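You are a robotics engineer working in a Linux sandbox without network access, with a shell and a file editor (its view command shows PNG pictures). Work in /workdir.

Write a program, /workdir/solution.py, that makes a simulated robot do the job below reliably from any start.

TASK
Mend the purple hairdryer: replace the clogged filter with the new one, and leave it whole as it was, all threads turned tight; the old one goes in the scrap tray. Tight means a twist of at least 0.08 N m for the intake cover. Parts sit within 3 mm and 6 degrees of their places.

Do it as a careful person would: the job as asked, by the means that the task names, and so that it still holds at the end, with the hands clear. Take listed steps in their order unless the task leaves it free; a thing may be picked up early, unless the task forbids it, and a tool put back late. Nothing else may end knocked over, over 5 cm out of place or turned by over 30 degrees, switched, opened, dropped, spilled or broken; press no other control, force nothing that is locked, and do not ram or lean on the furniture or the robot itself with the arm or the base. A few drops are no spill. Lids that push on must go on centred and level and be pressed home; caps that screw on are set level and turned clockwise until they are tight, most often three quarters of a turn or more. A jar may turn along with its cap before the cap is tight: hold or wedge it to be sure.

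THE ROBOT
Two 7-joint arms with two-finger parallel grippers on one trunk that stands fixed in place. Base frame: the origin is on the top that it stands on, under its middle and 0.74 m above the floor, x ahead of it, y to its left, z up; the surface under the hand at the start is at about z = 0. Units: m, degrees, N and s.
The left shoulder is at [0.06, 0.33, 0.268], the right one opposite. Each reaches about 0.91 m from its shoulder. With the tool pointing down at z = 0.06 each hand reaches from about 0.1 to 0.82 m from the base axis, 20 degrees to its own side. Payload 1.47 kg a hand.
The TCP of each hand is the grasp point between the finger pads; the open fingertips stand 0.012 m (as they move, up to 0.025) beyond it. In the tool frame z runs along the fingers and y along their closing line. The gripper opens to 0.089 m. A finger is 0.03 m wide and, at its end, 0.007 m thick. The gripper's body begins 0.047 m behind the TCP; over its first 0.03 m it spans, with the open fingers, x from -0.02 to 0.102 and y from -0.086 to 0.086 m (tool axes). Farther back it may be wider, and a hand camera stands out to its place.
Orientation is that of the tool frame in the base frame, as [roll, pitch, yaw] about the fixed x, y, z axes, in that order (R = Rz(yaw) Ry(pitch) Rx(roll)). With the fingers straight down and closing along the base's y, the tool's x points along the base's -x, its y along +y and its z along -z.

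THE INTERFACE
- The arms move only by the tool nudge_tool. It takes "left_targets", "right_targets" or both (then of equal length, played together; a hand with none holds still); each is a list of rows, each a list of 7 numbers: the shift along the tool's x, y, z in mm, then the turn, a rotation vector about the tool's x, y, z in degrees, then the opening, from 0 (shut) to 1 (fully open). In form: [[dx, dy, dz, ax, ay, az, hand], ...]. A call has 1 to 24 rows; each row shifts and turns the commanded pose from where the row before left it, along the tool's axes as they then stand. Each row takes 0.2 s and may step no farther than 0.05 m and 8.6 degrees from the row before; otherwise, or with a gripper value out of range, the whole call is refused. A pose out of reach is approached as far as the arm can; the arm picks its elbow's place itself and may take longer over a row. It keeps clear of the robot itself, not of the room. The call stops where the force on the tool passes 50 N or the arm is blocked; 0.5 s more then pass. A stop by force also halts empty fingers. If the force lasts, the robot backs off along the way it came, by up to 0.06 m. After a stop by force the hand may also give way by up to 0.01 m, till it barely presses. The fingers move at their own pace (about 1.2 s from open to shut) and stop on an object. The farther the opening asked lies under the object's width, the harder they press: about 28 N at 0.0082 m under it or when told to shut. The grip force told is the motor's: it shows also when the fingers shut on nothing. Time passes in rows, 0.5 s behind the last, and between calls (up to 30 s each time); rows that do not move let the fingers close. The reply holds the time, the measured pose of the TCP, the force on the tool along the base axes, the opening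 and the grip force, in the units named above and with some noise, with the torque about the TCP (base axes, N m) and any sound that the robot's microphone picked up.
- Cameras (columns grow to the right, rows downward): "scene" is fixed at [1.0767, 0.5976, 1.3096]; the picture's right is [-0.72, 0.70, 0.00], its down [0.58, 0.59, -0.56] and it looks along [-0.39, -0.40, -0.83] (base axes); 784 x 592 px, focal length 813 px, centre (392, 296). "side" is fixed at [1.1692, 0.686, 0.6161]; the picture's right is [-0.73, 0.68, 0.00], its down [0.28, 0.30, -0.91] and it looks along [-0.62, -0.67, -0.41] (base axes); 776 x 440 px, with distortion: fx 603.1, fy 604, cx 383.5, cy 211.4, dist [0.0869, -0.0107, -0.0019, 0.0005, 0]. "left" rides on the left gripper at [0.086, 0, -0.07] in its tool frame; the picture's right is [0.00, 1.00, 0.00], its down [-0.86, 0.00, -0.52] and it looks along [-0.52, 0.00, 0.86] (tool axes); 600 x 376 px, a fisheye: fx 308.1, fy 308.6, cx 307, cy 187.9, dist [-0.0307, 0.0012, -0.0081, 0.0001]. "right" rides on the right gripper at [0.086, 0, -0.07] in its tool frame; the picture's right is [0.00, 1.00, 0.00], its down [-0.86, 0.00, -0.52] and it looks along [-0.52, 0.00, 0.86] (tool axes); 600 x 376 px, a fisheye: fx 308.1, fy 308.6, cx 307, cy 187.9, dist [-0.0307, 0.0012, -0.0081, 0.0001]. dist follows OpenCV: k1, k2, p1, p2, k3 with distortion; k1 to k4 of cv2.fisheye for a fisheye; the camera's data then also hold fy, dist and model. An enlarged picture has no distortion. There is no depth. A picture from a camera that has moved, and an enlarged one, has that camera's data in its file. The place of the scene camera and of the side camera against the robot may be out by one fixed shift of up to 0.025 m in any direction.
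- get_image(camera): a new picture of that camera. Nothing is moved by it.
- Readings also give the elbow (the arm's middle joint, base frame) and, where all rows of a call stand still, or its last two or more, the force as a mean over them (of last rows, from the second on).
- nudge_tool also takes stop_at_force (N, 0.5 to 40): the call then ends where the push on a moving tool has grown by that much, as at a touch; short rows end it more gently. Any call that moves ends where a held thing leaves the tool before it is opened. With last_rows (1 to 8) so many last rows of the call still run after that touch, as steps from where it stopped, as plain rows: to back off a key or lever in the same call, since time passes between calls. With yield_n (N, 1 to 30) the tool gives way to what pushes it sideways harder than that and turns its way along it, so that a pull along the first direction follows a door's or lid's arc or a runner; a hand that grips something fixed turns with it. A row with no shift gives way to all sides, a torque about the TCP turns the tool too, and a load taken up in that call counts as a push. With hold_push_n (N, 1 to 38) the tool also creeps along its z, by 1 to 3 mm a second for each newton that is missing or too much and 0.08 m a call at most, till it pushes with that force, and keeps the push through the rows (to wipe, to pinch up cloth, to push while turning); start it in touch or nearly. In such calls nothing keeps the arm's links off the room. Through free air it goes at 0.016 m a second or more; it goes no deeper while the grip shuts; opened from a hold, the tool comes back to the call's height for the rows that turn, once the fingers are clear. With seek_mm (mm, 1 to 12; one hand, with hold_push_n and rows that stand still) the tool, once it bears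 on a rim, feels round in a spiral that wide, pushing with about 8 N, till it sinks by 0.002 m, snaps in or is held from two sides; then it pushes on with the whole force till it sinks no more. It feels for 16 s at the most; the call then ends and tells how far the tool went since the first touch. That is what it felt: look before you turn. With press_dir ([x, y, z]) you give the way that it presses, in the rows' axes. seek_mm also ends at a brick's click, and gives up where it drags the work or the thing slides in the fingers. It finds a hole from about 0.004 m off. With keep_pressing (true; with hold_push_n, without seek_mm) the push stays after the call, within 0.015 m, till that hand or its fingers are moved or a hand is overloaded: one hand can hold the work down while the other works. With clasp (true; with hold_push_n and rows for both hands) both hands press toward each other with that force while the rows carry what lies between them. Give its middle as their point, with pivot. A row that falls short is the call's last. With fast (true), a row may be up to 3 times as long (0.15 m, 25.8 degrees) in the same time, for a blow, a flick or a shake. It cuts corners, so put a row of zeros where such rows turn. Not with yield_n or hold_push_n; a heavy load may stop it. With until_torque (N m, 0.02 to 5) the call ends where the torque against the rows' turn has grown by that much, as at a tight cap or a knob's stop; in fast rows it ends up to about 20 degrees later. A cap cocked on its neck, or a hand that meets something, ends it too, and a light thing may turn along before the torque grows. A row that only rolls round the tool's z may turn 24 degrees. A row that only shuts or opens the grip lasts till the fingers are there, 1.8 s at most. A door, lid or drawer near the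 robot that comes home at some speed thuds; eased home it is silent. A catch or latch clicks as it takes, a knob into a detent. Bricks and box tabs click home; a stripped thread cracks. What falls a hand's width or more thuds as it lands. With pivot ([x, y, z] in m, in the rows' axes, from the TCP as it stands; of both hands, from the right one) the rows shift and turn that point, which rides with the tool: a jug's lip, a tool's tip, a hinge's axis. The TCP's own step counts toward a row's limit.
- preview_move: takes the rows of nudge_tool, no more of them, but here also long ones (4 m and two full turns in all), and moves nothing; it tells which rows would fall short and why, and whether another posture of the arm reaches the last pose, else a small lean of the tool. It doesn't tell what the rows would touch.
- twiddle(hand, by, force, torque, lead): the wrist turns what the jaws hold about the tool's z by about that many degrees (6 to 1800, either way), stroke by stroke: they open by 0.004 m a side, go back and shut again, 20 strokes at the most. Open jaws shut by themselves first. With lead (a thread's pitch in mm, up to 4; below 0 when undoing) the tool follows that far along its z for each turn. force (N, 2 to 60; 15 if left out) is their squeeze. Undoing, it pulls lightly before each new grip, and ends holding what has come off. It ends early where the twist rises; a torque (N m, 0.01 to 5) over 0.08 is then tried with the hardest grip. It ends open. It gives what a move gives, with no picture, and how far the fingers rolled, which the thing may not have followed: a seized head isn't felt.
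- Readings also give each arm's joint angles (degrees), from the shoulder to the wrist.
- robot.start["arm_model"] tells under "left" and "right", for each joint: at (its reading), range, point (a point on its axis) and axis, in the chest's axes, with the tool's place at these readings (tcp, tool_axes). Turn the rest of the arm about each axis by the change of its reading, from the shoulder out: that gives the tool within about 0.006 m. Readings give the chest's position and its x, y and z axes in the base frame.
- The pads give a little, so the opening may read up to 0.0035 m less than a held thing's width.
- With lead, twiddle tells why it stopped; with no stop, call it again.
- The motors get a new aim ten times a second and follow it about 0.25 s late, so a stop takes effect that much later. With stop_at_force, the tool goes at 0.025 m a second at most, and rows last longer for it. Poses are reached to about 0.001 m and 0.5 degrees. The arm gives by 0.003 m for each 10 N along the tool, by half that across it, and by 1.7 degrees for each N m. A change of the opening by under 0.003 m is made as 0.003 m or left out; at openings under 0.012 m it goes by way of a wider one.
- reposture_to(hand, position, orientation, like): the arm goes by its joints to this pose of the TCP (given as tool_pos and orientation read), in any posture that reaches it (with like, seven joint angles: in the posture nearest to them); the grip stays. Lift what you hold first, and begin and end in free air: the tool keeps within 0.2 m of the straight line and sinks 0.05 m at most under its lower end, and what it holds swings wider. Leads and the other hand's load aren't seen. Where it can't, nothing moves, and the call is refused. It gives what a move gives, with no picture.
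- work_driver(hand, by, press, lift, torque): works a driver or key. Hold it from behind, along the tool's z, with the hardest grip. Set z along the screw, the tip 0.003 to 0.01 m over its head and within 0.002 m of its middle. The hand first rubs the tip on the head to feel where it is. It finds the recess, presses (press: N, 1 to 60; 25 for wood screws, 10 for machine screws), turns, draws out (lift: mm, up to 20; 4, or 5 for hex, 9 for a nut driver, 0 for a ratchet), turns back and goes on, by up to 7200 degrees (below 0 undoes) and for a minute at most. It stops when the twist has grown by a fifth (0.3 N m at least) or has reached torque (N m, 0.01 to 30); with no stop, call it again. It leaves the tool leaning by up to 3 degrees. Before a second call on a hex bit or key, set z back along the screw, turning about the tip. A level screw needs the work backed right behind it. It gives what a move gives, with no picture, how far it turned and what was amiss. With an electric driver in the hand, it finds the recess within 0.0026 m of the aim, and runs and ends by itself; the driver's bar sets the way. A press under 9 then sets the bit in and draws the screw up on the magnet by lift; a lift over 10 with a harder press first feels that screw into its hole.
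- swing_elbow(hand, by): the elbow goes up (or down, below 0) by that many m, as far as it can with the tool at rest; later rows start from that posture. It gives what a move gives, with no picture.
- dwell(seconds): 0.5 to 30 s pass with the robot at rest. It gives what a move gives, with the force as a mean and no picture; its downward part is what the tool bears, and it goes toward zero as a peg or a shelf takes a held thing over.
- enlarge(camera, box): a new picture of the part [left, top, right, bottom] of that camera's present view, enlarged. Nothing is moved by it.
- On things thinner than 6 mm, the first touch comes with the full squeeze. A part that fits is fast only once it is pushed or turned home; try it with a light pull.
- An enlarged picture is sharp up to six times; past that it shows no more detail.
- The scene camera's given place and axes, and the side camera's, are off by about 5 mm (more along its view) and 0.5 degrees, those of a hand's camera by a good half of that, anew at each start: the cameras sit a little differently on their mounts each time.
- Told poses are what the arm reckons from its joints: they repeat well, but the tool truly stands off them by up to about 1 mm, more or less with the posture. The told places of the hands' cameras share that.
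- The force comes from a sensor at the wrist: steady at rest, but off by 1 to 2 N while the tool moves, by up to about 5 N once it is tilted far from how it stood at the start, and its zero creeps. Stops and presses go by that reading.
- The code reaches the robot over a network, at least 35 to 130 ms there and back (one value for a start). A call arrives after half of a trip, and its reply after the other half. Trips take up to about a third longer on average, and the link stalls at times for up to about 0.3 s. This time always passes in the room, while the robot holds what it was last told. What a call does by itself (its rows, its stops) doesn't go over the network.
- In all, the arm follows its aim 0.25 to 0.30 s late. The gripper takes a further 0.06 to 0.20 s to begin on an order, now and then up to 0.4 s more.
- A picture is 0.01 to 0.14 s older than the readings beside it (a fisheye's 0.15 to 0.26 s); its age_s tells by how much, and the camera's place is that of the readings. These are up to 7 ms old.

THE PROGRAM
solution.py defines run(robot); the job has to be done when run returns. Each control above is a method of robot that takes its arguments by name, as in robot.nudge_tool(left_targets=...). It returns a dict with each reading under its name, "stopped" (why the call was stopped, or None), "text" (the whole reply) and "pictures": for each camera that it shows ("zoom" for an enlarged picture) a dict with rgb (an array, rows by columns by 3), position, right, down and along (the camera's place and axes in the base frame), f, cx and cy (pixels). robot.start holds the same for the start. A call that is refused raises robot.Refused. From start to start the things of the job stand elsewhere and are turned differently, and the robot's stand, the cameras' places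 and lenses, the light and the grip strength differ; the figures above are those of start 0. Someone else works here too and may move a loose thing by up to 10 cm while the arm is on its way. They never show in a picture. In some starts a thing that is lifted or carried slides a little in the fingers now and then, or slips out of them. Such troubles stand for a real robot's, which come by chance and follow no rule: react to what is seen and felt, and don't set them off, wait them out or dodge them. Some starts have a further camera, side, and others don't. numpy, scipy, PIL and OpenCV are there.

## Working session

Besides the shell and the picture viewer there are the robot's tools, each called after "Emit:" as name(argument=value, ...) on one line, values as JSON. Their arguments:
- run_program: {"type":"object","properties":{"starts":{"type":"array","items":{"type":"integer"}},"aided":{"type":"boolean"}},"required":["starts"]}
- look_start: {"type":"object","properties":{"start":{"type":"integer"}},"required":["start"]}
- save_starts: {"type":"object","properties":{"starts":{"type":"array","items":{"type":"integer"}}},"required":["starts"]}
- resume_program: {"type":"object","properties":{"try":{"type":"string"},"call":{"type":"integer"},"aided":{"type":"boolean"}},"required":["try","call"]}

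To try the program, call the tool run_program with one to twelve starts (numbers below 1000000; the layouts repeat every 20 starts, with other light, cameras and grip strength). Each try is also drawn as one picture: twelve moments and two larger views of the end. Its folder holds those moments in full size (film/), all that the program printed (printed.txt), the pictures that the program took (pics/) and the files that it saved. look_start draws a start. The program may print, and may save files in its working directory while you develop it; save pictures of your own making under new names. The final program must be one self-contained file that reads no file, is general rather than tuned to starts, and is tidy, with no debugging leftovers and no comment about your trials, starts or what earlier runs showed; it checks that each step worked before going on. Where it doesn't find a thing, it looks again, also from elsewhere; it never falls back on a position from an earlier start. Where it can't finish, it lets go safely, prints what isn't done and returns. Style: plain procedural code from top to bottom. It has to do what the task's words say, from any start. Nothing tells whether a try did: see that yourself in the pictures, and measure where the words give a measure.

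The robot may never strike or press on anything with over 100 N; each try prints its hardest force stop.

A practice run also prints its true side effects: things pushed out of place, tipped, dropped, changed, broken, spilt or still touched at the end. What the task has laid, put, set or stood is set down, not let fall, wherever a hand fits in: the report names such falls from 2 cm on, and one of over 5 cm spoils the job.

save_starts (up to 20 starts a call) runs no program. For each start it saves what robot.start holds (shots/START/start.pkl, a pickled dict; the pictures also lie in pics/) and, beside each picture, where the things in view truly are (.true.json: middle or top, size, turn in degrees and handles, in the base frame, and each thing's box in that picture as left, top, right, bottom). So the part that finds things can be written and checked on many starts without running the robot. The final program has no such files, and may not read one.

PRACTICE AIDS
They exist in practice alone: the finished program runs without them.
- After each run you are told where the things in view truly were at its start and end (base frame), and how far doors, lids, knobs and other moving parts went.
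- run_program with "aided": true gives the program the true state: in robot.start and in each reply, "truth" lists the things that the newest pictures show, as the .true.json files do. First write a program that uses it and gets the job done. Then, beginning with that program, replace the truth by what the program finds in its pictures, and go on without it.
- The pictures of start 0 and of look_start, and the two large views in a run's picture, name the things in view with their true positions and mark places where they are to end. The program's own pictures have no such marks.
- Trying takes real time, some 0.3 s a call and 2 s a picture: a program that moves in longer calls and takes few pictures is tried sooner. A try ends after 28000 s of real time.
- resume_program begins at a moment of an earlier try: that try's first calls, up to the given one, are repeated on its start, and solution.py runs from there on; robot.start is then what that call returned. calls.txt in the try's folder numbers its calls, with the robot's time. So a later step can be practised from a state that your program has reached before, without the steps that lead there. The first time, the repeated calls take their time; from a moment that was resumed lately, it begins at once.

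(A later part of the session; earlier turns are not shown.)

```bash
cd /workdir && cat src/b_vision.py
```

```text
# ---------------------------------------------------------------- geometry

def unit(vector):
    return vector / np.linalg.norm(vector)


def apart(a, b):
    """The level distance between two points."""
    return float(np.hypot(a[0] - b[0], a[1] - b[1]))


def bearing(vector):
    return float(np.degrees(np.arctan2(vector[1], vector[0])))


def level_way(angle):
    return np.array([np.cos(np.radians(angle)), np.sin(np.radians(angle)), 0.0])


def wrap(angle):
    return (angle + 180) % 360 - 180


def tilt(axis):
    return float(np.degrees(np.arccos(np.clip(axis[2], -1, 1))))


def across(axis):
    """Two unit vectors that span the plane across an axis, as the rows of a matrix."""
    first = unit(np.cross([0, 1, 0] if abs(axis[1]) < 0.9 else [-1, 0, 0], axis))
    return np.array([first, np.cross(axis, first)])


def circle(count):
    angles = np.linspace(0, 2 * np.pi, count, endpoint=False)
    return np.column_stack([np.cos(angles), np.sin(angles)])


def middle_of(part, face):
    return face.top - part.height / 2 * face.axis


def foot_of(part, face):
    """The face at the other end of a part."""
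    return Face(face.top - part.height * face.axis, -face.axis)


def fallen(face):
    return tilt(face.axis) > 55


def lying(face):
    return 55 < tilt(face.axis) < 125


def fallen_body(part):
    """The shape of a part on its side; the screen lies so only with the old filter in it."""
    return STACK if part is SCREEN else part


def camera_axes(picture):
    return np.column_stack([picture["right"], picture["down"], picture["along"]])


def remounted(picture, error):
    """The picture with its camera shifted and turned by error, in the camera's own axes."""
    axes = camera_axes(picture)
    right, down, along = (axes @ Rotation.from_rotvec(error[3:]).as_matrix()).T
    position = picture["position"] + axes @ error[:3]
    return dict(picture, position=position, right=right, down=down, along=along)


def project(picture, points):
    """The pixels at which a picture shows points of the base frame."""
    local = (points - picture["position"]) @ camera_axes(picture)
    depth = np.maximum(local[..., 2], 1e-3)
    x, y = local[..., 0] / depth, local[..., 1] / depth
    r2 = x * x + y * y + 1e-12
    if picture.get("model") == "fisheye":
        angle = np.minimum(np.arctan(np.sqrt(r2)), 1.3)
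        gain = angle * np.polyval([*picture["dist"][::-1], 1], angle ** 2) / np.sqrt(r2)
    elif "dist" in picture:
        gain = np.polyval([*picture["dist"][1::-1], 1], np.minimum(r2, 1))
    else:
        gain = 1
    return np.stack([picture["cx"] + picture["f"] * gain * x,
                     picture["cy"] + picture.get("fy", picture["f"]) * gain * y], axis=-1)


def on_plane(picture, pixels, face):
    """Where the pixels of an enlarged picture lie on the plane of a face."""
    rays = np.column_stack([(pixels - [picture["cx"], picture["cy"]]) / picture["f"],
                            np.ones(len(pixels))]) @ camera_axes(picture).T
    lengths = (face.top - picture["position"]) @ face.axis / (rays @ face.axis)
    return picture["position"] + rays * lengths[:, None]


def at_height(picture, face, height):
    """A face, moved along the line of sight to a height that is known."""
    sight = face.top - picture["position"]
    return Face(face.top + sight * (height - face.top[2]) / sight[2], face.axis)


def pixels_per_metre(picture, point):
    return picture["f"] / max((point - picture["position"]) @ picture["along"], 0.03)


def sample(image, picture, points, outside=np.nan):
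    """The values of an image at a two-dimensional array of points."""
    pixels = project(picture, points).astype(np.float32)
    return cv2.remap(image.astype(np.float32), pixels, None, cv2.INTER_LINEAR,
                     borderValue=(outside,) * 3)


def plane_grid(face, half, step):
    """A square grid of points on the plane of a face."""
    ticks = np.arange(-half, half + step / 2, step)
    return face.top + np.stack(np.meshgrid(ticks, ticks), axis=-1) @ across(face.axis)


# ---------------------------------------------------------------- finding parts in pictures

def blur(image, sigma):
    return cv2.GaussianBlur(image, (0, 0), max(sigma, 0.5))


def disc(diameter):
    size = 2 * max(int(diameter / 2), 1) + 1
    return cv2.getStructuringElement(cv2.MORPH_ELLIPSE, (size, size))


def brightness(rgb):
    return np.log(rgb.astype(np.float32).mean(axis=-1) + 15)


def warmth(rgb):
    """How much a colour leans to yellow or brown: about 0 for grey and 0.5 for gold."""
    return (np.minimum(rgb[..., 0], 1.25 * rgb[..., 1]) - rgb[..., 2]) / (rgb[..., 0] + 10.0)


def ring_response(view, radius, edge, contrast):
    """For each pixel of a view, how much of a circle about it runs along an edge (0 to 1).

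    An edge of 0 accepts both polarities.
    """
    dy, dx = np.gradient(blur(view, 1.0))
    norm = np.hypot(dx, dy) + contrast
    dx, dy = np.nan_to_num(dx / norm), np.nan_to_num(dy / norm)
    y, x = np.mgrid[-int(radius) - 3:int(radius) + 4, -int(radius) - 3:int(radius) + 4]
    weight = np.exp(-0.5 * (np.hypot(x, y) - radius) ** 2)
    weight /= weight.sum()
    angle = np.arctan2(y, x)
    if edge == 0:
        dx, dy, angle = dx * dx - dy * dy, 2 * dx * dy, 2 * angle
    return (edge or 1) * (cv2.filter2D(dx, -1, weight * np.cos(angle))
                          + cv2.filter2D(dy, -1, weight * np.sin(angle)))


def candidates(picture, part, middle, half):
    """Scores and places of what looks like an upright part with its top as high as middle."""
    step = 0.002
    grid = plane_grid(Face(middle, UP), half, step)
    rgb = sample(blur(picture["rgb"], 0.4 * step * pixels_per_metre(picture, middle)),
                 picture, grid)
    light = brightness(rgb)
    warm = blur(np.nan_to_num(warmth(rgb)), 0.006 / step)
    if part is COVER:
        score = ring_response(light, part.ring / step, -1, 0.05) + np.minimum(warm, 0.3)
    elif part is NEW_FILTER:
        score = ring_response(light, part.width / 2 / step, -1, 0.03) - np.maximum(warm - 0.2, 0)
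    else:
        score = ring_response(light, (part.width / 2 - 0.001) / step, 0, 0.01)
        score += np.minimum(warm, 0.3) if part is OLD_FILTER else 0.2 - np.abs(warm)
    peaks = (score >= cv2.dilate(score, np.ones((21, 21)))) & (score > 0.3)
    return list(zip(score[peaks], grid[peaks]))


def likeliest(pictures, part, middle, half):
    """The places where pictures may show a part, the most likely first."""
    found = [candidates(picture, part, middle, half) for picture in pictures]
    ranked = []
    for own in found:
        for score, place in own:
            support = sum(max([s for s, p in other if apart(p, place) < 0.035], default=0) ** 2
                          for other in found)
            ranked.append((score + support / len(found), place))
    places = []
    for _, place in sorted(ranked, key=lambda entry: -entry[0])[:30]:
        if all(apart(place, other) > 0.04 for other in places):
            places.append(place)
    return places


def changed_places(before, after, known):
    """Where something of a part's size has come or gone on the table, the clearest place first.

    The same cameras took the pictures before and after; known places are left out.
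    """
    step = 0.004
    grid = plane_grid(Face(np.array([0.42, 0.0, 0.022]), UP), 0.48, step)
    free = np.ones(grid.shape[:2], np.float32)
    for place in known:
        free[np.linalg.norm(grid[..., :2] - place[:2], axis=-1) < 0.036] = 0
    score = 0
    for pictures in zip(before, after):
        first, second = (np.log(sample(blur(picture["rgb"], 0.8), picture, grid) + 15)
                         for picture in pictures)
        change = np.abs(second - first - np.nanmedian(second - first, axis=(0, 1))).max(axis=-1)
        change = cv2.morphologyEx(np.minimum(np.nan_to_num(change), 0.3), cv2.MORPH_CLOSE, disc(2))
        change = free * cv2.morphologyEx(change, cv2.MORPH_OPEN, disc(0.016 / step))
        score += np.maximum(blur(change, 0.01 / step) - blur(change, 0.04 / step), 0)
    peaks = (score >= cv2.dilate(score, disc(0.06 / step))) & (score > 0.05)
    return list(grid[peaks][np.argsort(-score[peaks])])


def mesh_outline(light, scale):
    """An image that is bright inside the hull of the largest patch of the screen's holes."""
    holes = cv2.morphologyEx(light, cv2.MORPH_BLACKHAT, disc(0.0015 * scale)) > 0.14
    _, _, stats, middles = cv2.connectedComponentsWithStats(holes.astype(np.uint8))
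    longest = stats[:, 2:4].max(axis=1) / scale
    middles = middles[(longest < 0.0016) & (stats[:, 4] / scale ** 2 > 1.2e-7)]
    gaps = np.linalg.norm(middles[:, None] - middles, axis=-1) / scale
    middles = middles[(gaps < 0.0026).sum(axis=1) >= 5]
    outline = np.zeros(light.shape, np.uint8)
    if len(middles) > 200:
        middles = middles[np.linalg.norm(middles - np.median(middles, axis=0), axis=1)
                          < 0.023 * scale]
        hull = cv2.convexHull(np.round(middles * 16).astype(np.int32))
        cv2.fillPoly(outline, [hull], 255, cv2.LINE_AA, shift=4)
    return outline.astype(np.float32) / 255


def edge_image(picture, part, shape, scale):
    """An image, of one or three channels, in which a shape of a part stands out."""
    rgb = blur(picture["rgb"].astype(np.float32), 0.00012 * scale)
    if shape != "ring":
        return rgb + 15
    if part is SCREEN:
        image = 100 * mesh_outline(brightness(rgb), scale)
    elif part is COVER:
        gold = np.maximum(rgb[..., :2].min(axis=-1) - rgb[..., 2], 0)
        image = cv2.morphologyEx(gold, cv2.MORPH_CLOSE, disc(0.003 * scale))
    else:
        image = cv2.morphologyEx(rgb.mean(axis=-1), cv2.MORPH_OPEN, disc(0.004 * scale))
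    return image + 15


def cylinder_edges(picture, part, shape, face):
    """Points on the edges that a picture shows of a part, and the ways in which these run.

    The shape is "ring" for the circle on its top face, "outline" for its whole body, and
    "head" for the upper end of a filter whose foot is hidden.
    """
    spokes = circle(90) @ across(face.axis)
    sight = picture["position"] - face.top
    radius, foot = part.width / 2, part.height
    core = radius - 0.0007 if part.collar else radius
    wall = spokes @ sight > radius
    top, bottom = sight @ face.axis > 0, sight @ face.axis < -foot
    # Each arc has a radius, a depth under the top, a rounding, and the spokes on which it shows.
    arcs = [(part.ring, 0, 0, np.full(90, shape == "ring" or (top and part.collar > 0)))]
    if shape != "ring":
        arcs += [(radius - BEVEL, BEVEL, BEVEL, wall != top)]
    if shape == "outline":
        arcs += [(radius - BEVEL, foot - BEVEL, BEVEL, wall != bottom)]
    if shape != "ring" and part.collar and top:
        arcs += [(radius - BEVEL, part.collar - BEVEL, BEVEL, wall), (core, 0, 0, wall)]
    if shape == "outline" and part.collar and top:
        arcs += [(core, foot - part.collar, 0, wall)]
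    if shape == "outline" and not part.collar:
        arcs += [(radius, 0 if top else foot, 0, wall & (top or bottom))]
    points, ways = [], []
    for arc_radius, depth, rounding, shown in arcs:
        arc = face.top + arc_radius * spokes[shown] - depth * face.axis
        ways.append(np.cross(face.axis, spokes[shown]))
        out = np.cross(ways[-1], sight)
        out *= np.sign(np.sum(out * spokes[shown], axis=1, keepdims=True))
        points.append(arc + rounding * out / np.linalg.norm(out, axis=1, keepdims=True))
    if shape == "outline" and lying(face):
        depths = np.arange(0.002, foot - 0.001, 0.001)[:, None]
        for spoke in spokes[wall != np.roll(wall, 1)]:
            points.append(face.top + core * spoke - depths * face.axis)
            ways.append(0 * depths + face.axis)
    return np.concatenate(points), np.concatenate(ways)


def hidden(picture, points, part, face):
    """Which points a part hides from the camera."""
    sight = unit(picture["position"] - face.top)
    rays = points[:, None] + np.linspace(0.002, 0.05, 17)[:, None] * sight - middle_of(part, face)
    return ((np.abs(rays @ face.axis) < part.height / 2)
            & (np.linalg.norm(np.cross(rays, face.axis), axis=-1) < part.width / 2)).any(axis=1)


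def contour(picture, part, shape, face):
    """Points on the edges that a picture shows of a part, and their normals in the picture."""
    if part is STACK:
        pieces = (SCREEN, face), (OLD_FILTER, foot_of(STACK, face))
        edges = [np.stack(cylinder_edges(picture, piece, shape, end)) for piece, end in pieces]
        points, ways = np.concatenate([own[:, ~hidden(picture, own[0], *other)]
                                       for own, other in zip(edges, pieces[::-1])], axis=1)
    else:
        points, ways = cylinder_edges(picture, part, shape, face)
    along = project(picture, points + 1e-4 * ways) - project(picture, points)
    return points, along[:, ::-1] * [1, -1] / np.linalg.norm(along, axis=1, keepdims=True)


def edge_directions(image, shrink):
    """Per pixel of a shrunk image, twice the angle of its edge as a complex number up to 1 long."""
    small = cv2.resize(image, None, fx=shrink, fy=shrink, interpolation=cv2.INTER_AREA)
    dy, dx = np.gradient(np.atleast_3d(blur(np.log(small), 0.8)), axis=(0, 1))
    doubled = ((dx + 1j * dy) ** 2).mean(axis=-1)
    return doubled / (np.abs(doubled) + 0.012 ** 2)


def match(directions, pixels, normals):
    """For each shift of a contour, given about the origin, how much of it runs along edges."""
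    reach = int(np.abs(pixels).max()) + 2
    kernel = np.zeros((2 * reach + 1,) * 2, complex)
    columns, rows = np.round(pixels).astype(int).T + reach
    np.add.at(kernel, (rows, columns), (normals @ [1, 1j]) ** 2 / len(pixels))
    return sum(cv2.filter2D(take(directions), -1, take(kernel), borderType=cv2.BORDER_CONSTANT)
               for take in (np.real, np.imag))


def rough_fits(image, picture, part, shape, guesses, half):
    """Shifts each guess across the picture to where it fits best; the best fits come first."""
    shrink = min(1400 / pixels_per_metre(picture, guesses[0].top), 1)
    directions = edge_directions(image, shrink)
    pixels = np.stack(np.indices(directions.shape)[::-1], axis=-1)
    fits = []
    for guess in guesses:
        points, normals = contour(picture, part, shape, guess)
        origin, scale = project(picture, guess.top), pixels_per_metre(picture, guess.top)
        score = match(directions, (project(picture, points) - origin) * shrink, normals)
        shifts = ((pixels + 0.5) / shrink - 0.5 - origin) / scale
        score[np.linalg.norm(shifts, axis=-1) > 1.3 * half] = -1
        shift = shifts.reshape(-1, 2)[score.argmax()] @ camera_axes(picture).T[:2]
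        face = Face(guess.top + shift, guess.axis)
        fits.append((score.max(), at_height(picture, face, guess.top[2]) if fallen(face) else face))
    return [face for _, face in sorted(fits, key=lambda fit: -fit[0])]


def nearest_edges(image, pixels, normals, scale, window):
    """Which pixels of a contour have an edge along their normal, and where those edges are."""
    offsets = np.arange(-window, window, 0.0001)
    lines = pixels[:, None] + normals[:, None] * scale * offsets[:, None]
    sideways = (normals[:, ::-1] * [1, -1])[:, None] * scale
    profiles = np.mean([cv2.remap(image, (lines + side * sideways).astype(np.float32), None,
                                  cv2.INTER_LINEAR, borderMode=cv2.BORDER_REPLICATE)
                        for side in np.linspace(-0.0006, 0.0006, 5)], axis=0)
    profiles = np.atleast_3d(cv2.GaussianBlur(profiles, (9, 1), 1.2))
    slopes = np.gradient(profiles, axis=1) / profiles.mean(axis=1, keepdims=True)
    slopes = np.sqrt((slopes ** 2).mean(axis=-1))
    peaks = (slopes >= cv2.dilate(slopes, np.ones((1, 7)))) & (slopes > 0.004)
    scores = peaks * slopes / (slopes + 0.015) * np.exp(-(offsets / window) ** 2)
    rows = np.flatnonzero(peaks.any(axis=1))
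    return rows, lines[rows, scores.argmax(axis=1)[rows]]


def refine(image, picture, part, shape, face):
    """Fits a shape to the edges near a first guess.

    Returns the face, the pixels of the edges that lie on it, and their share of the shape.
    """
    for window in (0.0016, 0.001, 0.0007, 0.0006):
        points, normals = contour(picture, part, shape, face)
        scale = pixels_per_metre(picture, face.top)
        rows, found = nearest_edges(image, project(picture, points), normals, scale, window)

        def turn(change):
            return Rotation.from_rotvec(change[3:] @ across(face.axis) / 20)

        def misses(change):
            moved = face.top + change[:3] / 1000 + turn(change).apply(points - face.top)
            gaps = ((project(picture, moved[rows]) - found) * normals[rows]).sum(axis=1)
            return np.r_[1000 * gaps / scale, change / 30]

        fit = least_squares(misses, np.zeros(5), loss="cauchy", f_scale=200 * window, max_nfev=20)
        face = Face(face.top + fit.x[:3] / 1000, turn(fit.x).apply(face.axis))
    found = found[np.abs(fit.fun[:-5]) < 0.25]
    return face, found, len(found) / len(points)


def agreement(image, picture, part, shape, face):
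    """How much of a fitted shape runs along edges of the image, up to 1."""
    shrink = min(3000 / pixels_per_metre(picture, face.top), 1)
    directions = edge_directions(image, shrink)
    points, normals = contour(picture, part, shape, face)
    pixels = np.round((project(picture, points) + 0.5) * shrink - 0.5).astype(int)
    columns, rows = np.clip(pixels, 0, np.array(directions.shape[::-1]) - 1).T
    return float(np.real(directions[rows, columns] * np.conj(normals @ [1, 1j]) ** 2).mean())


def looks_like(picture, part, face):
    """Whether the colours on a fitted top face are those of the part."""
    def band(inner, outer):
        spokes = circle(60) @ across(face.axis)
        points = face.top + spokes[:, None] * np.linspace(inner, outer, 12)[:, None]
        return sample(picture["rgb"], picture, points, outside=0).reshape(-1, 3)

    middle = band(0.003, 0.0145)
    warm = np.median(warmth(middle))
    light = brightness(middle).reshape(60, 12)
    grain = np.percentile(np.abs(np.diff(light, axis=1)), 85)
    dirt = np.median(brightness(band(0.0166, 0.0178))) - np.median(light)
    if part is COVER:
        return warm > 0.12 and grain > 0.15
    if part is OLD_FILTER:
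        return warm > 0.08 and grain < 0.1 and dirt > 0.09 and np.median(light) < np.log(170)
    if part is NEW_FILTER:
        return warm < 0.29 and grain < 0.1 and dirt < 0.2 and np.median(light) > np.log(60)
    if part is FAN_HUB:
        hub, fan = (np.median(brightness(band(*radii))) for radii in ((0, 0.004), (0.008, 0.011)))
        return hub - fan > 0.12
    return True


def looks_like_fallen(picture, part, face):
    """Whether the colours inside the outline of a fallen part are those of the part."""
    def colour(depth):
        points = face.top - depth * face.axis + 0.01 * circle(24) @ across(face.axis)
        return np.median(sample(picture["rgb"], picture, points[None], outside=0)[0], axis=0)

    foot = colour(part.height - 0.007)
    if part is COVER:
        facing = unit(picture["position"] - face.top) @ face.axis > 0.1
        return (warmth(colour(0)) > 0.3) == facing or not lying(face)
    if part in (NEW_FILTER, SCREEN):
        return foot.min() > max(60, 0.7 * foot.max())
    return warmth(foot) > 0.1 and foot.mean() < 170


def best_fit(picture, part, shape, rounds, half, least):
    """The best fit of a shape that scores over least, from rounds of guesses.

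    A later round has to do clearly better. Without any such fit, the face is None.
    """
    image = edge_image(picture, part, shape, pixels_per_metre(picture, rounds[0][0].top))
    best = Fit(0, None, None)
    for guesses in rounds:
        for start in guesses[:1] + rough_fits(image, picture, part, shape, guesses, half)[:4]:
            face, pixels, share = refine(image, picture, part, shape, start)
            score = share * agreement(image, picture, part, shape, face)
            near = np.linalg.norm(face.top - start.top) < 0.04 and face.axis @ start.axis > 0.85
            if (score > least and near
                    and (looks_like_fallen if fallen(start) else looks_like)(picture, part, face)):
                best, least = Fit(score, face, pixels), score
        least += 0.12 if best.face else 0
        if least > 0.9:
            break
    return best


def fit_face(picture, part, guess, half, sunk=False, hinge=None):
    """Fits a part that is about upright, within half of a guess, to an enlarged picture.

    A part between the fingers can only have turned about their closing line, the hinge; as
    it is close and seen whole, it has to fit better.
    """
    shape = "ring" if not part.collar else "head" if sunk else "outline"
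    sight = guess.top - picture["position"]
    tops = [guess.top + share * sight for share in (0, -0.03, 0.03, -0.06, 0.06)]
    if hinge is None:
        straight, least = UP, 0.6 if part is FAN_HUB else 0.2 if sunk else 0.27
        leaning = [guess] + [Face(guess.top, unit(UP + np.tan(np.radians(angle)) * way))
                             for angle, count in ((6, 6), (14, 8), (26, 12), (39, 12))
                             for way in circle(count) @ across(UP)]
    else:
        straight, least = guess.axis, 0.4
        turns = Rotation.from_rotvec(np.outer(np.arange(-30, 31, 3), hinge), degrees=True)
        leaning = [Face(top, axis) for top in tops[:3] for axis in turns.apply(guess.axis)]
    rounds = [[Face(top, straight) for top in tops]] + ([] if part is FAN_HUB else [leaning])
    return best_fit(picture, part, shape, rounds, half, least)


def fit_fallen(picture, part, place, half):
    """Fits a part that lies on its side or stands on its head, within half of a place."""
    body = fallen_body(part)
    slopes = (0, 0.2) if body is STACK else (0,)
    axes = [unit(level_way(angle) + slope * UP) for angle in range(0, 360, 10) for slope in slopes]
    middle = np.array([*place[:2], TABLE_HEIGHT + body.width / 2])
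    on_side = [Face(middle + body.height / 2 * axis, axis) for axis in axes]
    on_head = [Face(np.array([*place[:2], TABLE_HEIGHT]), unit(0.25 * way - UP))
               for way in [np.zeros(3), *circle(8) @ across(UP)]]
    trials = [(body, on_side)] + [(shape, on_head) for shape in {part, body} if not part.collar]
    fit = max((best_fit(picture, shape, "outline", [guesses], half, 0.41)
               for shape, guesses in trials), key=lambda fit: fit.score)
    if not fit.face or not fallen(fit.face):
        return Fit(0, None, None)
    height = body.width / 2 + body.height / 2 * fit.face.axis[2] if lying(fit.face) else 0
    return fit._replace(face=at_height(picture, fit.face, TABLE_HEIGHT + height))


def ring_misses(picture, pixels, face, radius):
    return np.linalg.norm(on_plane(picture, pixels, face) - face.top, axis=1) - radius


def trays_in(picture, middle, half):
    """The middles of the red patches that have the size of the scrap tray."""
    step = 0.002
    grid = plane_grid(Face(np.array([*middle[:2], 0.7 * TRAY_HEIGHT]), UP), half, step)
    rgb = sample(blur(picture["rgb"], 0.7), picture, grid, outside=0)
    red = (rgb[..., 0] > 1.45 * rgb[..., 1:].max(axis=-1) + 8).astype(np.uint8)
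    red = cv2.morphologyEx(red, cv2.MORPH_CLOSE, disc(5))
    trays = []
    for outline in cv2.findContours(red, cv2.RETR_EXTERNAL, cv2.CHAIN_APPROX_NONE)[0]:
        (column, row), sides, _ = cv2.minAreaRect(outline)
        filled = cv2.contourArea(cv2.convexHull(outline)) > 0.8 * sides[0] * sides[1]
        if filled and 0.075 < min(sides) * step and max(sides) * step < 0.135:
            trays.append(grid[round(row), round(column)])
    return trays


def handle_way(pictures, intake):
    """The level direction in which the dryer's purple handle points."""
    ways = np.column_stack([circle(72), np.zeros(72)])
    points = intake - 0.045 * UP + ways[:, None] * np.linspace(0.05, 0.095, 10)[:, None]
    votes = np.zeros(72)
    for picture in pictures:
        rgb = sample(picture["rgb"], picture, points, outside=0)
        votes += (np.minimum(rgb[..., 0], rgb[..., 2]) > 1.2 * rgb[..., 1] + 5).mean(axis=1)
    return ways[np.argmax(sum(np.roll(votes, shift) for shift in range(-2, 3)))]


def free_room(picture, grid, step):
    """For each point of a grid on the table, how far a hand camera sees it bare all round.

    Room on the green table counts less than room on the grey service board.
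    """
    rgb = blur(picture["rgb"].astype(np.float32), 1.5)
    slopes = np.gradient(np.log(rgb + 15), axis=(0, 1))
    bare = (np.hypot(*slopes).max(axis=-1) < 0.02) & (rgb.mean(axis=-1) > 30)
    bare[int(0.62 * len(bare)):] = False
    bare = sample(cv2.erode(bare.astype(np.uint8), disc(3)), picture, grid, outside=0) > 0.5
    room = cv2.distanceTransform(np.pad(bare, 1).astype(np.uint8), cv2.DIST_L2, 5)[1:-1, 1:-1]
    red, green, blue = np.moveaxis(sample(rgb, picture, grid, outside=0), -1, 0)
    return step * room * np.where(green > 0.555 * (red + blue), 0.5, 1.0)
```

```bash
cd /workdir && cat src/c_motion.py; cat src/z_dev.py; cat ed.py sm2.sh refit.py t12.py
```

```text
# ---------------------------------------------------------------- moving the hands

def call(cell, control, **arguments):
    """Uses one of the robot's controls and keeps its readings."""
    reply = getattr(cell.robot, control)(**arguments)
    cell.readings.update(reply)
    return reply


def reading(cell, name):
    return cell.readings[f"{cell.hand}_{name}"]


def shoulder(hand):
    return np.array([0.06, 0.33 * SIDE[hand], 0.0])


def outward(hand, point):
    return bearing(point - shoulder(hand))


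def lean_to(axis):
    """The shortest turn that takes the vertical to an axis."""
    hinge = np.cross(UP, axis)
    return Rotation.from_rotvec(hinge / max(np.linalg.norm(hinge), 1e-9) * np.radians(tilt(axis)))


def rotation(pose):
    return lean_to(pose.axis) * Rotation.from_euler("xyz", [180, 0, pose.yaw], degrees=True)


def pose_of(position, turn, rough_yaw):
    """The pose of a tool that is turned so, with its yaw counted from a rough one."""
    axis = turn.apply(-UP)
    yaw = bearing((lean_to(axis).inv() * turn).apply([1, 0, 0]))
    return Pose(position, rough_yaw + wrap(yaw - rough_yaw), axis)


def tool_pose(cell):
    position = np.array(reading(cell, "tool_pos"))
    wrist = SIDE[cell.hand] * reading(cell, "joint angles")[6]
    return pose_of(position, Rotation.from_euler("xyz", reading(cell, "orientation"), degrees=True),
                   outward(cell.hand, position) + wrist)


def shifted(pose, shift):
    return pose._replace(position=pose.position + shift)


def reach_at(height):
    """How far from its shoulder a hand that points down gets with ease, at a height."""
    return 0.07 + np.sqrt(0.635 ** 2 - (height - 0.02) ** 2)


def roomy(cell, point, height, slack=0.0):
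    """A point, raised to a height, but kept within reach and out in front of the trunk."""
    base, way = shoulder(cell.hand), level_way(outward(cell.hand, point))
    x, y, _ = base + min(apart(point, base), reach_at(height) + slack) * way
    return np.array([max(x, min(0.17, x + 0.5 * (height - point[2]))), y, height])


def way_up(cell, pose, height):
    """Poses that lead from a pose up to a height."""
    point = pose.position
    slack = max(apart(point, shoulder(cell.hand)) - reach_at(point[2]), 0)
    return [pose._replace(position=roomy(cell, point, z, slack))
            for z in np.linspace(point[2], max(height, point[2]), 4)[1:]]


def rows_through(cell, poses, stride, sweep):
    """The rows that lead through poses in steps of at most stride (m) and sweep (degrees)."""
    rows, last = [], tool_pose(cell)
    for goal in poses:
        start = last
        leans = [lean_to(pose.axis).as_rotvec(degrees=True) for pose in (start, goal)]
        angle = abs(goal.yaw - start.yaw) + np.linalg.norm(leans[1] - leans[0])
        length = np.linalg.norm(goal.position - start.position)
        if rows and length < 1e-6 and angle < 1e-3:
            continue
        count = int(max(length / stride, angle / sweep)) + 1
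        for share in np.arange(1, count + 1) / count:
            position, yaw, lean = (a + share * (b - a) for a, b in zip(
                (*start[:2], leans[0]), (*goal[:2], leans[1])))
            pose = Pose(position, yaw, Rotation.from_rotvec(lean, degrees=True).apply(UP))
            back = rotation(last).inv()
            rows.append([*(1000 * back.apply(pose.position - last.position)).tolist(),
                         *(back * rotation(pose)).as_rotvec(degrees=True).tolist(),
                         cell.opening / FULL_OPENING])
            last = pose
    return rows


def reachable(cell, poses):
    rows = rows_through(cell, poses, 1.0, 90)
    try:
        reply = cell.robot.preview_move(**{f"{cell.hand}_targets": rows})
    except cell.robot.Refused:
        return False
    return "every row is in reach" in reply["text"]


def fail(cell, reason, pose=None):
    """Notes a pose in which something went amiss, so that the next attempt takes another."""
    cell.failures.append(pose or tool_pose(cell))
    raise Setback(reason)


def novelty(cell, pose, period):
    """By how much a pose is turned from the like ones that have failed, up to half a period."""
    turns = [pose.yaw - failed.yaw for failed in cell.failures if pose.axis @ failed.axis > 0.993
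             and all(np.abs(pose.position - failed.position) < [0.05, 0.05, 0.15])]
    return min([abs((turn + period / 2) % period - period / 2) for turn in turns] + [period / 2])


def move(cell, *poses, stride=0.035, touch=None):
    """Moves through poses. With touch (N) it ends on contact, and tells whether it did."""
    rows = rows_through(cell, poses, stride, 8)
    stop = {"stop_at_force": touch} if touch else {}
    rows += [] if touch else [[0] * 6 + rows[-1][6:]] * 2
    for first in range(0, len(rows), 24):
        reply = call(cell, "nudge_tool", **{f"{cell.hand}_targets": rows[first:first + 24]}, **stop)
        if touch and "as much as was asked" in (reply["stopped"] or ""):
            return True
        if reply["stopped"]:
            raise Setback(f"the {cell.hand} hand was stopped: {reply['stopped']}")
    if np.linalg.norm(tool_pose(cell).position - poses[-1].position) > 0.012:
        fail(cell, f"the {cell.hand} hand fell short of its aim", poses[-1])
    return False


def feel_along(cell, *poses, stride=0.003, touch=4):
    """Moves slowly through poses that ought to be free."""
    if move(cell, *poses, stride=stride, touch=touch):
        fail(cell, f"the {cell.hand} hand met something on its way")


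def settle(cell, pose, touch):
    """Takes out what is left between the tool and a pose close by, most so from jaw to jaw."""
    for _ in range(8):
        now = tool_pose(cell)
        miss = np.abs(rotation(pose).inv().apply(now.position - pose.position))
        if all(miss < [0.0005, 0.0003, 0.0006]) and np.linalg.norm(now.axis - pose.axis) < 0.01:
            return
        feel_along(cell, pose, touch=touch)


def entry_to(pose):
    """Where a hand that comes from above begins to follow its fingers in to a pose."""
    return shifted(pose, 0.1 * pose.axis) if tilt(pose.axis) > 15 else pose


def route(cell, pose):
    """The way to a pose: straight if it is close, else over everything on the table."""
    now = tool_pose(cell)
    if (apart(now.position, pose.position) < 0.02 and abs(now.yaw - pose.yaw) < 10
            and np.linalg.norm(now.axis - pose.axis) < 0.25):
        return [pose]
    entry = entry_to(pose)
    rise, descent = (way_up(cell, end, TRAVEL_HEIGHT) for end in (now, entry))
    return [*rise, *descent[::-1], entry, pose]


def travel(cell, pose):
    """Takes the hand to a pose; an empty hand feels its way down among the things on the table."""
    way = route(cell, pose)
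    if cell.held or pose.position[2] > DRYER_HEIGHT or len(way) == 1:
        move(cell, *way)
    else:
        move(cell, *way[:4])
        feel_along(cell, *way[4:], stride=0.01, touch=8)


def set_opening(cell, opening):
    cell.opening = min(opening, FULL_OPENING)
    call(cell, "nudge_tool", **{f"{cell.hand}_targets": [[0] * 6 + [cell.opening / FULL_OPENING]]})


def gripping(cell):
    """Whether the fingers are held apart by something."""
    return reading(cell, "grasp_force") > 5 and reading(cell, "gripper_width") > 0.005


def straightened(pose):
    """For a hand that is held level: an upright pose behind it, and a level one on the way."""
    return Pose(pose.position + 0.16 * pose.axis, pose.yaw, UP), shifted(pose, 0.06 * pose.axis)


def raise_elbow(cell):
    call(cell, "swing_elbow", hand=cell.hand, by=0.3)


def come_level(cell, pose):
    """Brings the hand to a pose high over the table, keeping the elbow up as it turns level."""
    first, *rest = [*straightened(pose), pose] if tilt(pose.axis) > 60 else [pose]
    travel(cell, first)
    for step in rest:
        raise_elbow(cell)
        move(cell, step)


def back_out(cell):
    """Draws the hand back along its fingers, and then up to the height for travelling."""
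    now = tool_pose(cell)
    if tilt(now.axis) > 60:
        move(cell, *straightened(now)[::-1])
    elif now.position[2] < TRAVEL_HEIGHT - 0.01:
        clear = entry_to(shifted(now, 0.04 * now.axis))
        move(cell, clear, *way_up(cell, clear, TRAVEL_HEIGHT), stride=0.025)


def wound_up(cell):
    """Whether the arm has drifted into a posture in which its joints run out of range."""
    return any(np.abs(reading(cell, "joint angles"))[[0, 2, 4]] > [125, 70, 125])


def park(cell):
    """Takes the working hand out to its own side."""
    position = shoulder(cell.hand) + 0.42 * level_way(20 * SIDE[cell.hand]) + 0.4 * UP
    pose = Pose(position, outward(cell.hand, position), UP)
    if np.linalg.norm(tool_pose(cell).position - position) > 0.02:
        back_out(cell)
        cell.opening = cell.opening if cell.held else FULL_OPENING
        rise = way_up(cell, tool_pose(cell), 0.35)
        if not wound_up(cell):
            move(cell, *rise, pose, stride=0.045)
            raise_elbow(cell)
        elif reachable(cell, rise):
            move(cell, *rise)
    if wound_up(cell):
        call(cell, "reposture_to", hand=cell.hand, position=position.tolist(),
             orientation=[180, 0, pose.yaw], like=EASY_POSTURE)


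def switch_hands(cell):
    """Makes the idle hand the working one. Both stay where they are, with what they hold."""
    working = Hold(cell.opening, cell.held, cell.grip)
    cell.opening, cell.held, cell.grip = cell.idle
    cell.idle = working
    cell.hand = "left" if cell.hand == "right" else "right"


def use_hand(cell, hand):
    if hand != cell.hand:
        park(cell)
        switch_hands(cell)


def hands_for(*points):
    """Both hands, the one that reaches all the points more easily first."""
    return sorted(SIDE, key=lambda hand: max(abs(apart(point, shoulder(hand)) - 0.42)
                                             for point in points))


def dryer_points(cell):
    """Points on the dryer's body and handle, and on the holder under them."""
    rim = np.column_stack([circle(16), np.zeros(16)])
    rings = [(0, 0.025, 0.02), (0, 0.036, 0.045), (0, 0.036, 0.075), (0, 0.03, 0.11),
             (0, 0.03, 0.14), (0.085, 0.015, 0.095), (0.085, 0.015, 0.13)]
    rings += [(along, 0.02, depth) for along in np.arange(0.04, 0.15, 0.02)
              for depth in (0.035, 0.065)]
    return np.concatenate([cell.intake + along * cell.handle + radius * rim - depth * UP
                           for along, radius, depth in rings])


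def obstacles(cell, part):
    """Points on the dryer and on the rims of the loose parts, but for one part."""
    rim = np.column_stack([circle(16), np.zeros(16)])
    return np.concatenate([dryer_points(cell)] + [
        face.top + other.width / 2 * rim for other, face in cell.seen.items()
        if other.name != part.name and not in_dryer(cell, face)])


def clearance(points, pose, opening):
    """How far points keep from the hand on its way in to a pose, along its fingers."""
    if pose.position[2] > points[:, 2].max() + 0.01:
        return np.inf
    local = rotation(pose).inv().apply(points - pose.position)
    reach, knuckles = opening / 2 + 0.015, max(opening / 2 + 0.042, 0.06)
    boxes = (((-0.015, -reach, -1), (0.015, reach, 0.025)),
             ((-0.04, -knuckles, -1), (0.04, knuckles, -0.035)),
             ((0, -0.035, -1), (0.11, 0.035, -0.047)),
             ((-0.044, -0.044, -1), (0.044, 0.044, -0.1)))
    return min(np.linalg.norm(local - np.clip(local, low, high), axis=1).min()
               for low, high in boxes)


def yaws_at(cell, point):
    """The yaws that the wrist allows at a point, from the least turn of the wrist on."""
    now = tool_pose(cell)
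    wrist = np.clip(now.yaw - outward(cell.hand, now.position), -90, 90)
    offsets = sorted(np.arange(-135, 136, 15), key=lambda offset: abs(offset - wrist))
    return [outward(cell.hand, point) + offset for offset in offsets]


def leaning_axes(cell, point, axis, angles):
    """An axis, leant by each angle to the side that brings a point within easier reach."""
    way = level_way(outward(cell.hand, point))
    way *= 1 if apart(point, shoulder(cell.hand)) < 0.42 else -1
    return [unit(axis + np.tan(np.radians(angle)) * way) for angle in angles]


def best_pose(cell, part, poses, opening):
    """The roomiest of the poses that the hand reaches; of equal ones the first.

    Leaning poses with the wrist near the shoulder are left out: they swing the elbow out low.
    """
    poses = [pose for pose in poses if novelty(cell, pose, 180) > 27 and (
        tilt(pose.axis) < 20 or apart(pose.position + 0.25 * pose.axis, shoulder(cell.hand)) > 0.3)]
    points, rooms = obstacles(cell, part), []
    for pose in poses:
        way = [pose] + way_up(cell, entry_to(shifted(pose, 0.04 * pose.axis)), 0.2)
        rooms.append(min(0.025, *(clearance(points, step, opening) for step in way)))
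    for index in np.argsort(-np.round(rooms, 3), kind="stable")[:20]:
        pose = poses[index]
        if rooms[index] > 0.003 and reachable(
                cell, route(cell, shifted(pose, 0.04 * pose.axis)) + [pose]):
            return pose
    return None


# ---- development hooks
import pickle as _pk, time as _tm
np.set_printoptions(precision=1, suppress=True, linewidth=200)
_LAST = {}; _T = {}; _N = [0]; _FITS = []; _NOW = [0]
class _Spy:
    def __init__(s, r): s._r = r; s.start = r.start; s.Refused = r.Refused; _note(r.start)
    def __getattr__(s, n):
        f = getattr(s._r, n)
        def g(**k):
            old = _LAST.get(k.get('hand')); r = f(**k); _N[0] += 1
            for h in SIDE:
                if h+'_elbow' in r: _LAST[h] = ([round(q) for q in r[h+'_joint angles']], r[h+'_elbow'][2])
            if n == 'reposture_to': print('    REPOSTURE', _N[0], k['hand'], old, '->', _LAST[k['hand']], r['stopped'])
            pass; _note(r); _NOW[0] = r.get('time_s', _NOW[0])
            if n == 'twiddle' or (n in ('nudge_tool', 'dwell') and (r['stopped'] or 'reach' in r['text'] or 'heard' in r['text'])):
                h = k.get('hand') or ('left' if 'left_targets' in k else 'right')
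                print('    #', _N[0], n, h, r[h+'_tool_pos'], 'F', r[h+'_ft_force'], 'T', r[h+'_wrist_torque'], 'w', r[h+'_gripper_width'], *([[round(q) for q in r[h+'_joint angles']]] if 'reach' in r['text'] else []), [('TOUCH' if 'as much as was asked' in l else l[:230]) for l in r['text'].split('\n') if not l.startswith(('hardest', 'stops so', 'left', 'right', 'time_s', 'chest', 'truth'))])
            if n == 'preview_move' and 'every row' not in r['text']: print('    # preview', r['text'][:150].replace('\n', ' '))
            return r
        return g
def _note(r):
    t = r.get('truth')
    if t:
        for x in (t['things'] if isinstance(t, dict) else t): _T[x['name']] = dict(x, n=_N[0])
_fit = fit_face
def fit_face(picture, part, guess, half, sunk=False, hinge=None):
    t0 = _tm.process_time(); out = _fit(picture, part, guess, half, sunk, hinge); q, face, px = out
    x = _T.get('purple hairdryer' if part is FAN_HUB else part.name); tr = None; txt = ''
    if x and x['n'] == _N[0]:
        tr = x; txt = f"T {[round(1000*v) for v in x['centre']]} tilt {x['tilt']}"
        if face and part is not FAN_HUB: txt += f" err {1000*(face.top-[*x['centre'][:2], x['foot_top_z'][1]])}"
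    print('   ', _N[0], f'{_NOW[0]:.0f}s', part.name, face and f'{1000*face.top} tilt {tilt(face.axis):.1f} n {len(px)} q {q:.2f}', txt, f'{_tm.process_time()-t0:.1f}s')
    _FITS.append((_N[0], {k: v for k, v in picture.items() if k != 'rgb'}, part.name, tuple(guess), half, face and tuple(face), tr, dict(_T), sunk, hinge))
    return out
_ff = fit_fallen
def fit_fallen(picture, part, place, half):
    out = _ff(picture, part, place, half); x = _T.get(part.name)
    print('    fallen?', _N[0], part.name, out.face and f'FALLEN {1000*middle_of(fallen_body(part), out.face)} tilt {tilt(out.face.axis):.0f} az {bearing(out.face.axis):.0f} q {out.score:.2f}', x and x['n'] == _N[0] and (x['centre'], x['tilt']))
    return out
_cp = changed_places
def changed_places(before, after, known):
    out = _cp(before, after, known); print('    CHANGES', _N[0], [(1000*p[:2]).round().tolist() for p in out[:8]]); _pk.dump((before, after, known, dict(_T)), open(f'changes{_N[0]}.pkl', 'wb')); return out
_pr = plan_rescue
def plan_rescue(cell, part, body, face):
    out = _pr(cell, part, body, face); out and print('    RESCUE', _N[0], cell.hand, 'axis', in_tool_frame(out, face).axis, 'lean', round(tilt(out.axis)), 'yaw', round(out.yaw - outward(cell.hand, face.top))); return out
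_ho = hand_over
def hand_over(cell, part, offered, face):
    print('    HANDOVER', _N[0], cell.hand, 1000*offered.top, offered.axis); return _ho(cell, part, offered, face)
_gr = grasp
def grasp(cell, part, grip):
    try: _gr(cell, part, grip)
    finally:
        print('    grasped', _N[0], cell.hand, reading(cell, 'gripper_width'), reading(cell, 'ft_force'))
        if cell.idle.held: cell.robot.enlarge(camera='scene', box=[250, 60, 550, 320])
_cal = calibrate
def calibrate(cell):
    out = _cal(cell); e = cell.mount_error[cell.hand]
    print('    cal', cell.hand, 1000*out[0], 1000*e[:3], np.degrees(e[3:]), 'handle', bearing(handle_way(out[1], out[0])))
    return out
_low = lower_onto
_feel = feel_height
def feel_height(cell, top, force):
    out = _feel(cell, top, force); print('    felt', force, round(1000*out, 1), cell.intake is not None and round(1000*(out-cell.intake[2]), 1)); return out
_settle = settle
def settle(cell, pose, touch=None):
    n = _N[0]; _settle(cell, pose, touch); print('    settled', _N[0]-n, 1000*rotation(pose).inv().apply(tool_pose(cell).position-pose.position))
_pull = pull_apart
def pull_apart(cell):
    print('    PULL APART', _N[0]); _pull(cell); print('    PULLED', _N[0])
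def lower_onto(cell, part, target, *a, **k):
    out = _low(cell, part, target, *a, **k); print('    lowered', part.name, 1000*target.top, out and round(1000*out, 1)); return out
_park = park
def park(cell):
    a = [round(q) for q in reading(cell, 'joint angles')]; _park(cell); b = [round(q) for q in reading(cell, 'joint angles')]; a != b and print('    parked', cell.hand, a, b)
_gu = give_up
def give_up(cell):
    import traceback, sys; traceback.print_exc(file=sys.stdout); _gu(cell)
_run = run
def run(robot):
    try: _run(_Spy(robot)); print('\n' * 2500)
    finally:
        _pk.dump(_FITS, open('fits.pkl', 'wb'))
def sub(p,a,b):
    p='/workdir/src/'+p; s=open(p).read(); assert s.count(a)==1,(p,s.count(a),a); open(p,'w').write(s.replace(a,b))
def redef(p,name,new):
    """replace the top-level function `name`"""
    import re
    p='/workdir/src/'+p; s=open(p).read()
    m=re.search(r'^def '+name+r'\(.*?(?=^\S|\Z)',s,re.S|re.M)
    m=re.search(r'^def '+name+r'\(.*?\n(?=\n\n\S|\n*\Z)',s,re.S|re.M); assert m,name
    open(p,'w').write(s[:m.start()]+new.strip('\n')+'\n'+s[m.end():])
#!/bin/bash
for d in "$@"; do echo "== $d done $(grep -c ^Done $d/printed.txt)"; grep -E "REPOSTURE|MODE|DROPPED|RESCUE|HANDOVER|CHANGES|FALLEN|trying|Stopped|while|Error|PULL |leant" $d/printed.txt | sed -E 's/\[[-0-9., ]*\] F.* w [0-9.]+//; s/\.0([],])/\1/g' | cut -c1-${W:-125} | uniq -c | cut -c6- | head -${H:-18}; done
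import os,time,sys,pickle,glob,json
exec(open('src/a_head.py').read()+open('src/b_vision.py').read())
np.set_printoptions(precision=1,suppress=True,linewidth=200)
PARTS={p.name:p for p in (COVER,SCREEN,OLD_FILTER,NEW_FILTER,FAN_HUB)}
def cases(run):
    files={}
    for f in sorted(glob.glob(f'{run}/pics/*zoom.json')):
        if 'true' in f: continue
        j=json.load(open(f)); files.setdefault((round(j['f']),round(j['cx']),round(j['cy'])),[]).append((np.array(j['position']),f))
    last=''
    for e in pickle.load(open(f'{run}/fits.pkl','rb')):
        n,p,name,guess,half,face,tr,T=e[:8]
        k=(round(p['f']),round(p['cx']),round(p['cy']))
        ks=[q for q in files if max(abs(a-b) for a,b in zip(q,k))<=1]
        fs=sorted(f for q in ks for pos,f in files[q] if np.linalg.norm(pos-p['position'])<0.012)
        fs=[f for f in fs if f>last] or fs[-1:]
        if not fs: continue
        last=fs[0]; p=dict(p,rgb=cv2.imread(last[:-4]+'png')[:,:,::-1].copy())
        sunk=e[8] if len(e)>8 else 0.17<guess[0][2]<0.19
        p['hinge']=e[9] if len(e)>9 else p['right'] if half==0.012 else None
        yield last[:-5],p,PARTS[name],Face(*guess),half,sunk,face and Face(*face),tr,T
if __name__=='__main__':
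  OUT=[]
  for run in sys.argv[2:]:
    for f,p,part,guess,half,sunk,old,tr,T in cases(run):
        if sys.argv[1] not in part.name and sys.argv[1]!='all': continue
        if os.environ.get('ONLY') and f[-8:-5] not in os.environ['ONLY']: continue
        t=time.time(); q_,face,px=fit_face(p,part,guess,half,sunk,p["hinge"]); t=time.time()-t
        txt=''
        if len(OUT)<16 and sys.argv[1]!='all':
            im=p['rgb'].copy()
            if face:
                for q in project(p,contour(p,part,'ring' if not part.collar else 'head' if sunk else 'outline',face)[0]): cv2.circle(im,(int(q[0]),int(q[1])),2,(255,0,0),-1)
                for q in px: cv2.circle(im,(int(q[0]),int(q[1])),2,(0,255,0),-1)
            cv2.putText(im,f[5:8]+' '+f[-8:-5],(5,25),0,0.8,(255,255,0),2); OUT.append(cv2.resize(im,(400,400),interpolation=cv2.INTER_AREA))
        if face and tr and part is not FAN_HUB: txt=f"err {1000*(face.top-[*tr['centre'][:2],tr['foot_top_z'][1]])} truetilt {tr['tilt']}"
        print(f[5:8],f[-8:-5],part.name,'sunk' if sunk else '',f"d={np.linalg.norm(p['position']-guess.top):.2f}",face and f'{1000*face.top} tilt {tilt(face.axis):.1f} n {len(px)} q {q_:.2f}',txt,f'{t:.1f}s')
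  if OUT:
    OUT+=[0*OUT[0]]*(-len(OUT)%4); cv2.imwrite('m.png',np.vstack([np.hstack(OUT[i:i+4]) for i in range(0,len(OUT),4)])[...,::-1])
from refit import *
np.set_printoptions(precision=2)
def stats(p,face):
    spokes=circle(60)@across(face.axis)
    B=lambda a,b: brightness(sample(p['rgb'],p,face.top+spokes[:,None]*np.linspace(a,b,12)[:,None],outside=0).reshape(-1,3))
    m=B(.003,.0145); r=B(.0166,.0178)
    return np.median(r)-np.median(m), np.percentile(m,10)-np.percentile(r,10), np.percentile(np.abs(np.diff(m.reshape(60,12),axis=1)),85)
for f,p,part,guess,half,sunk,old,tr,T in cases('runs/053_start172'):
    if f[-8:-5] in('335',):
        img=edge_image(p,part,'head',pixels_per_metre(p,guess.top))
        for st in [guess]+rough_fits(img,p,part,'head',[guess],half):
            face,px,sh=refine(img,p,part,'head',st); print(1000*st.top,1000*face.top,round(tilt(face.axis),1),round(sh*agreement(img,p,part,'head',face),2),looks_like(p,part,face),np.array(stats(p,face)))
G={}
for run in sys.argv[1:]:
    for f,p,part,guess,half,sunk,old,tr,T in cases(run):
        if part is not NEW_FILTER or not old or not tr: continue
        G.setdefault((apart(old.top,tr['centre'])<0.0045,bool(sunk),p['hinge'] is not None),[]).append(stats(p,old))
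for k,v in sorted(G.items()): print(k,len(v),np.percentile(np.array(v),[0,50,98,100],axis=0).T.tolist().__repr__()[:0],*np.percentile(np.array(v),[0,50,98,100],axis=0).T[:2])
```

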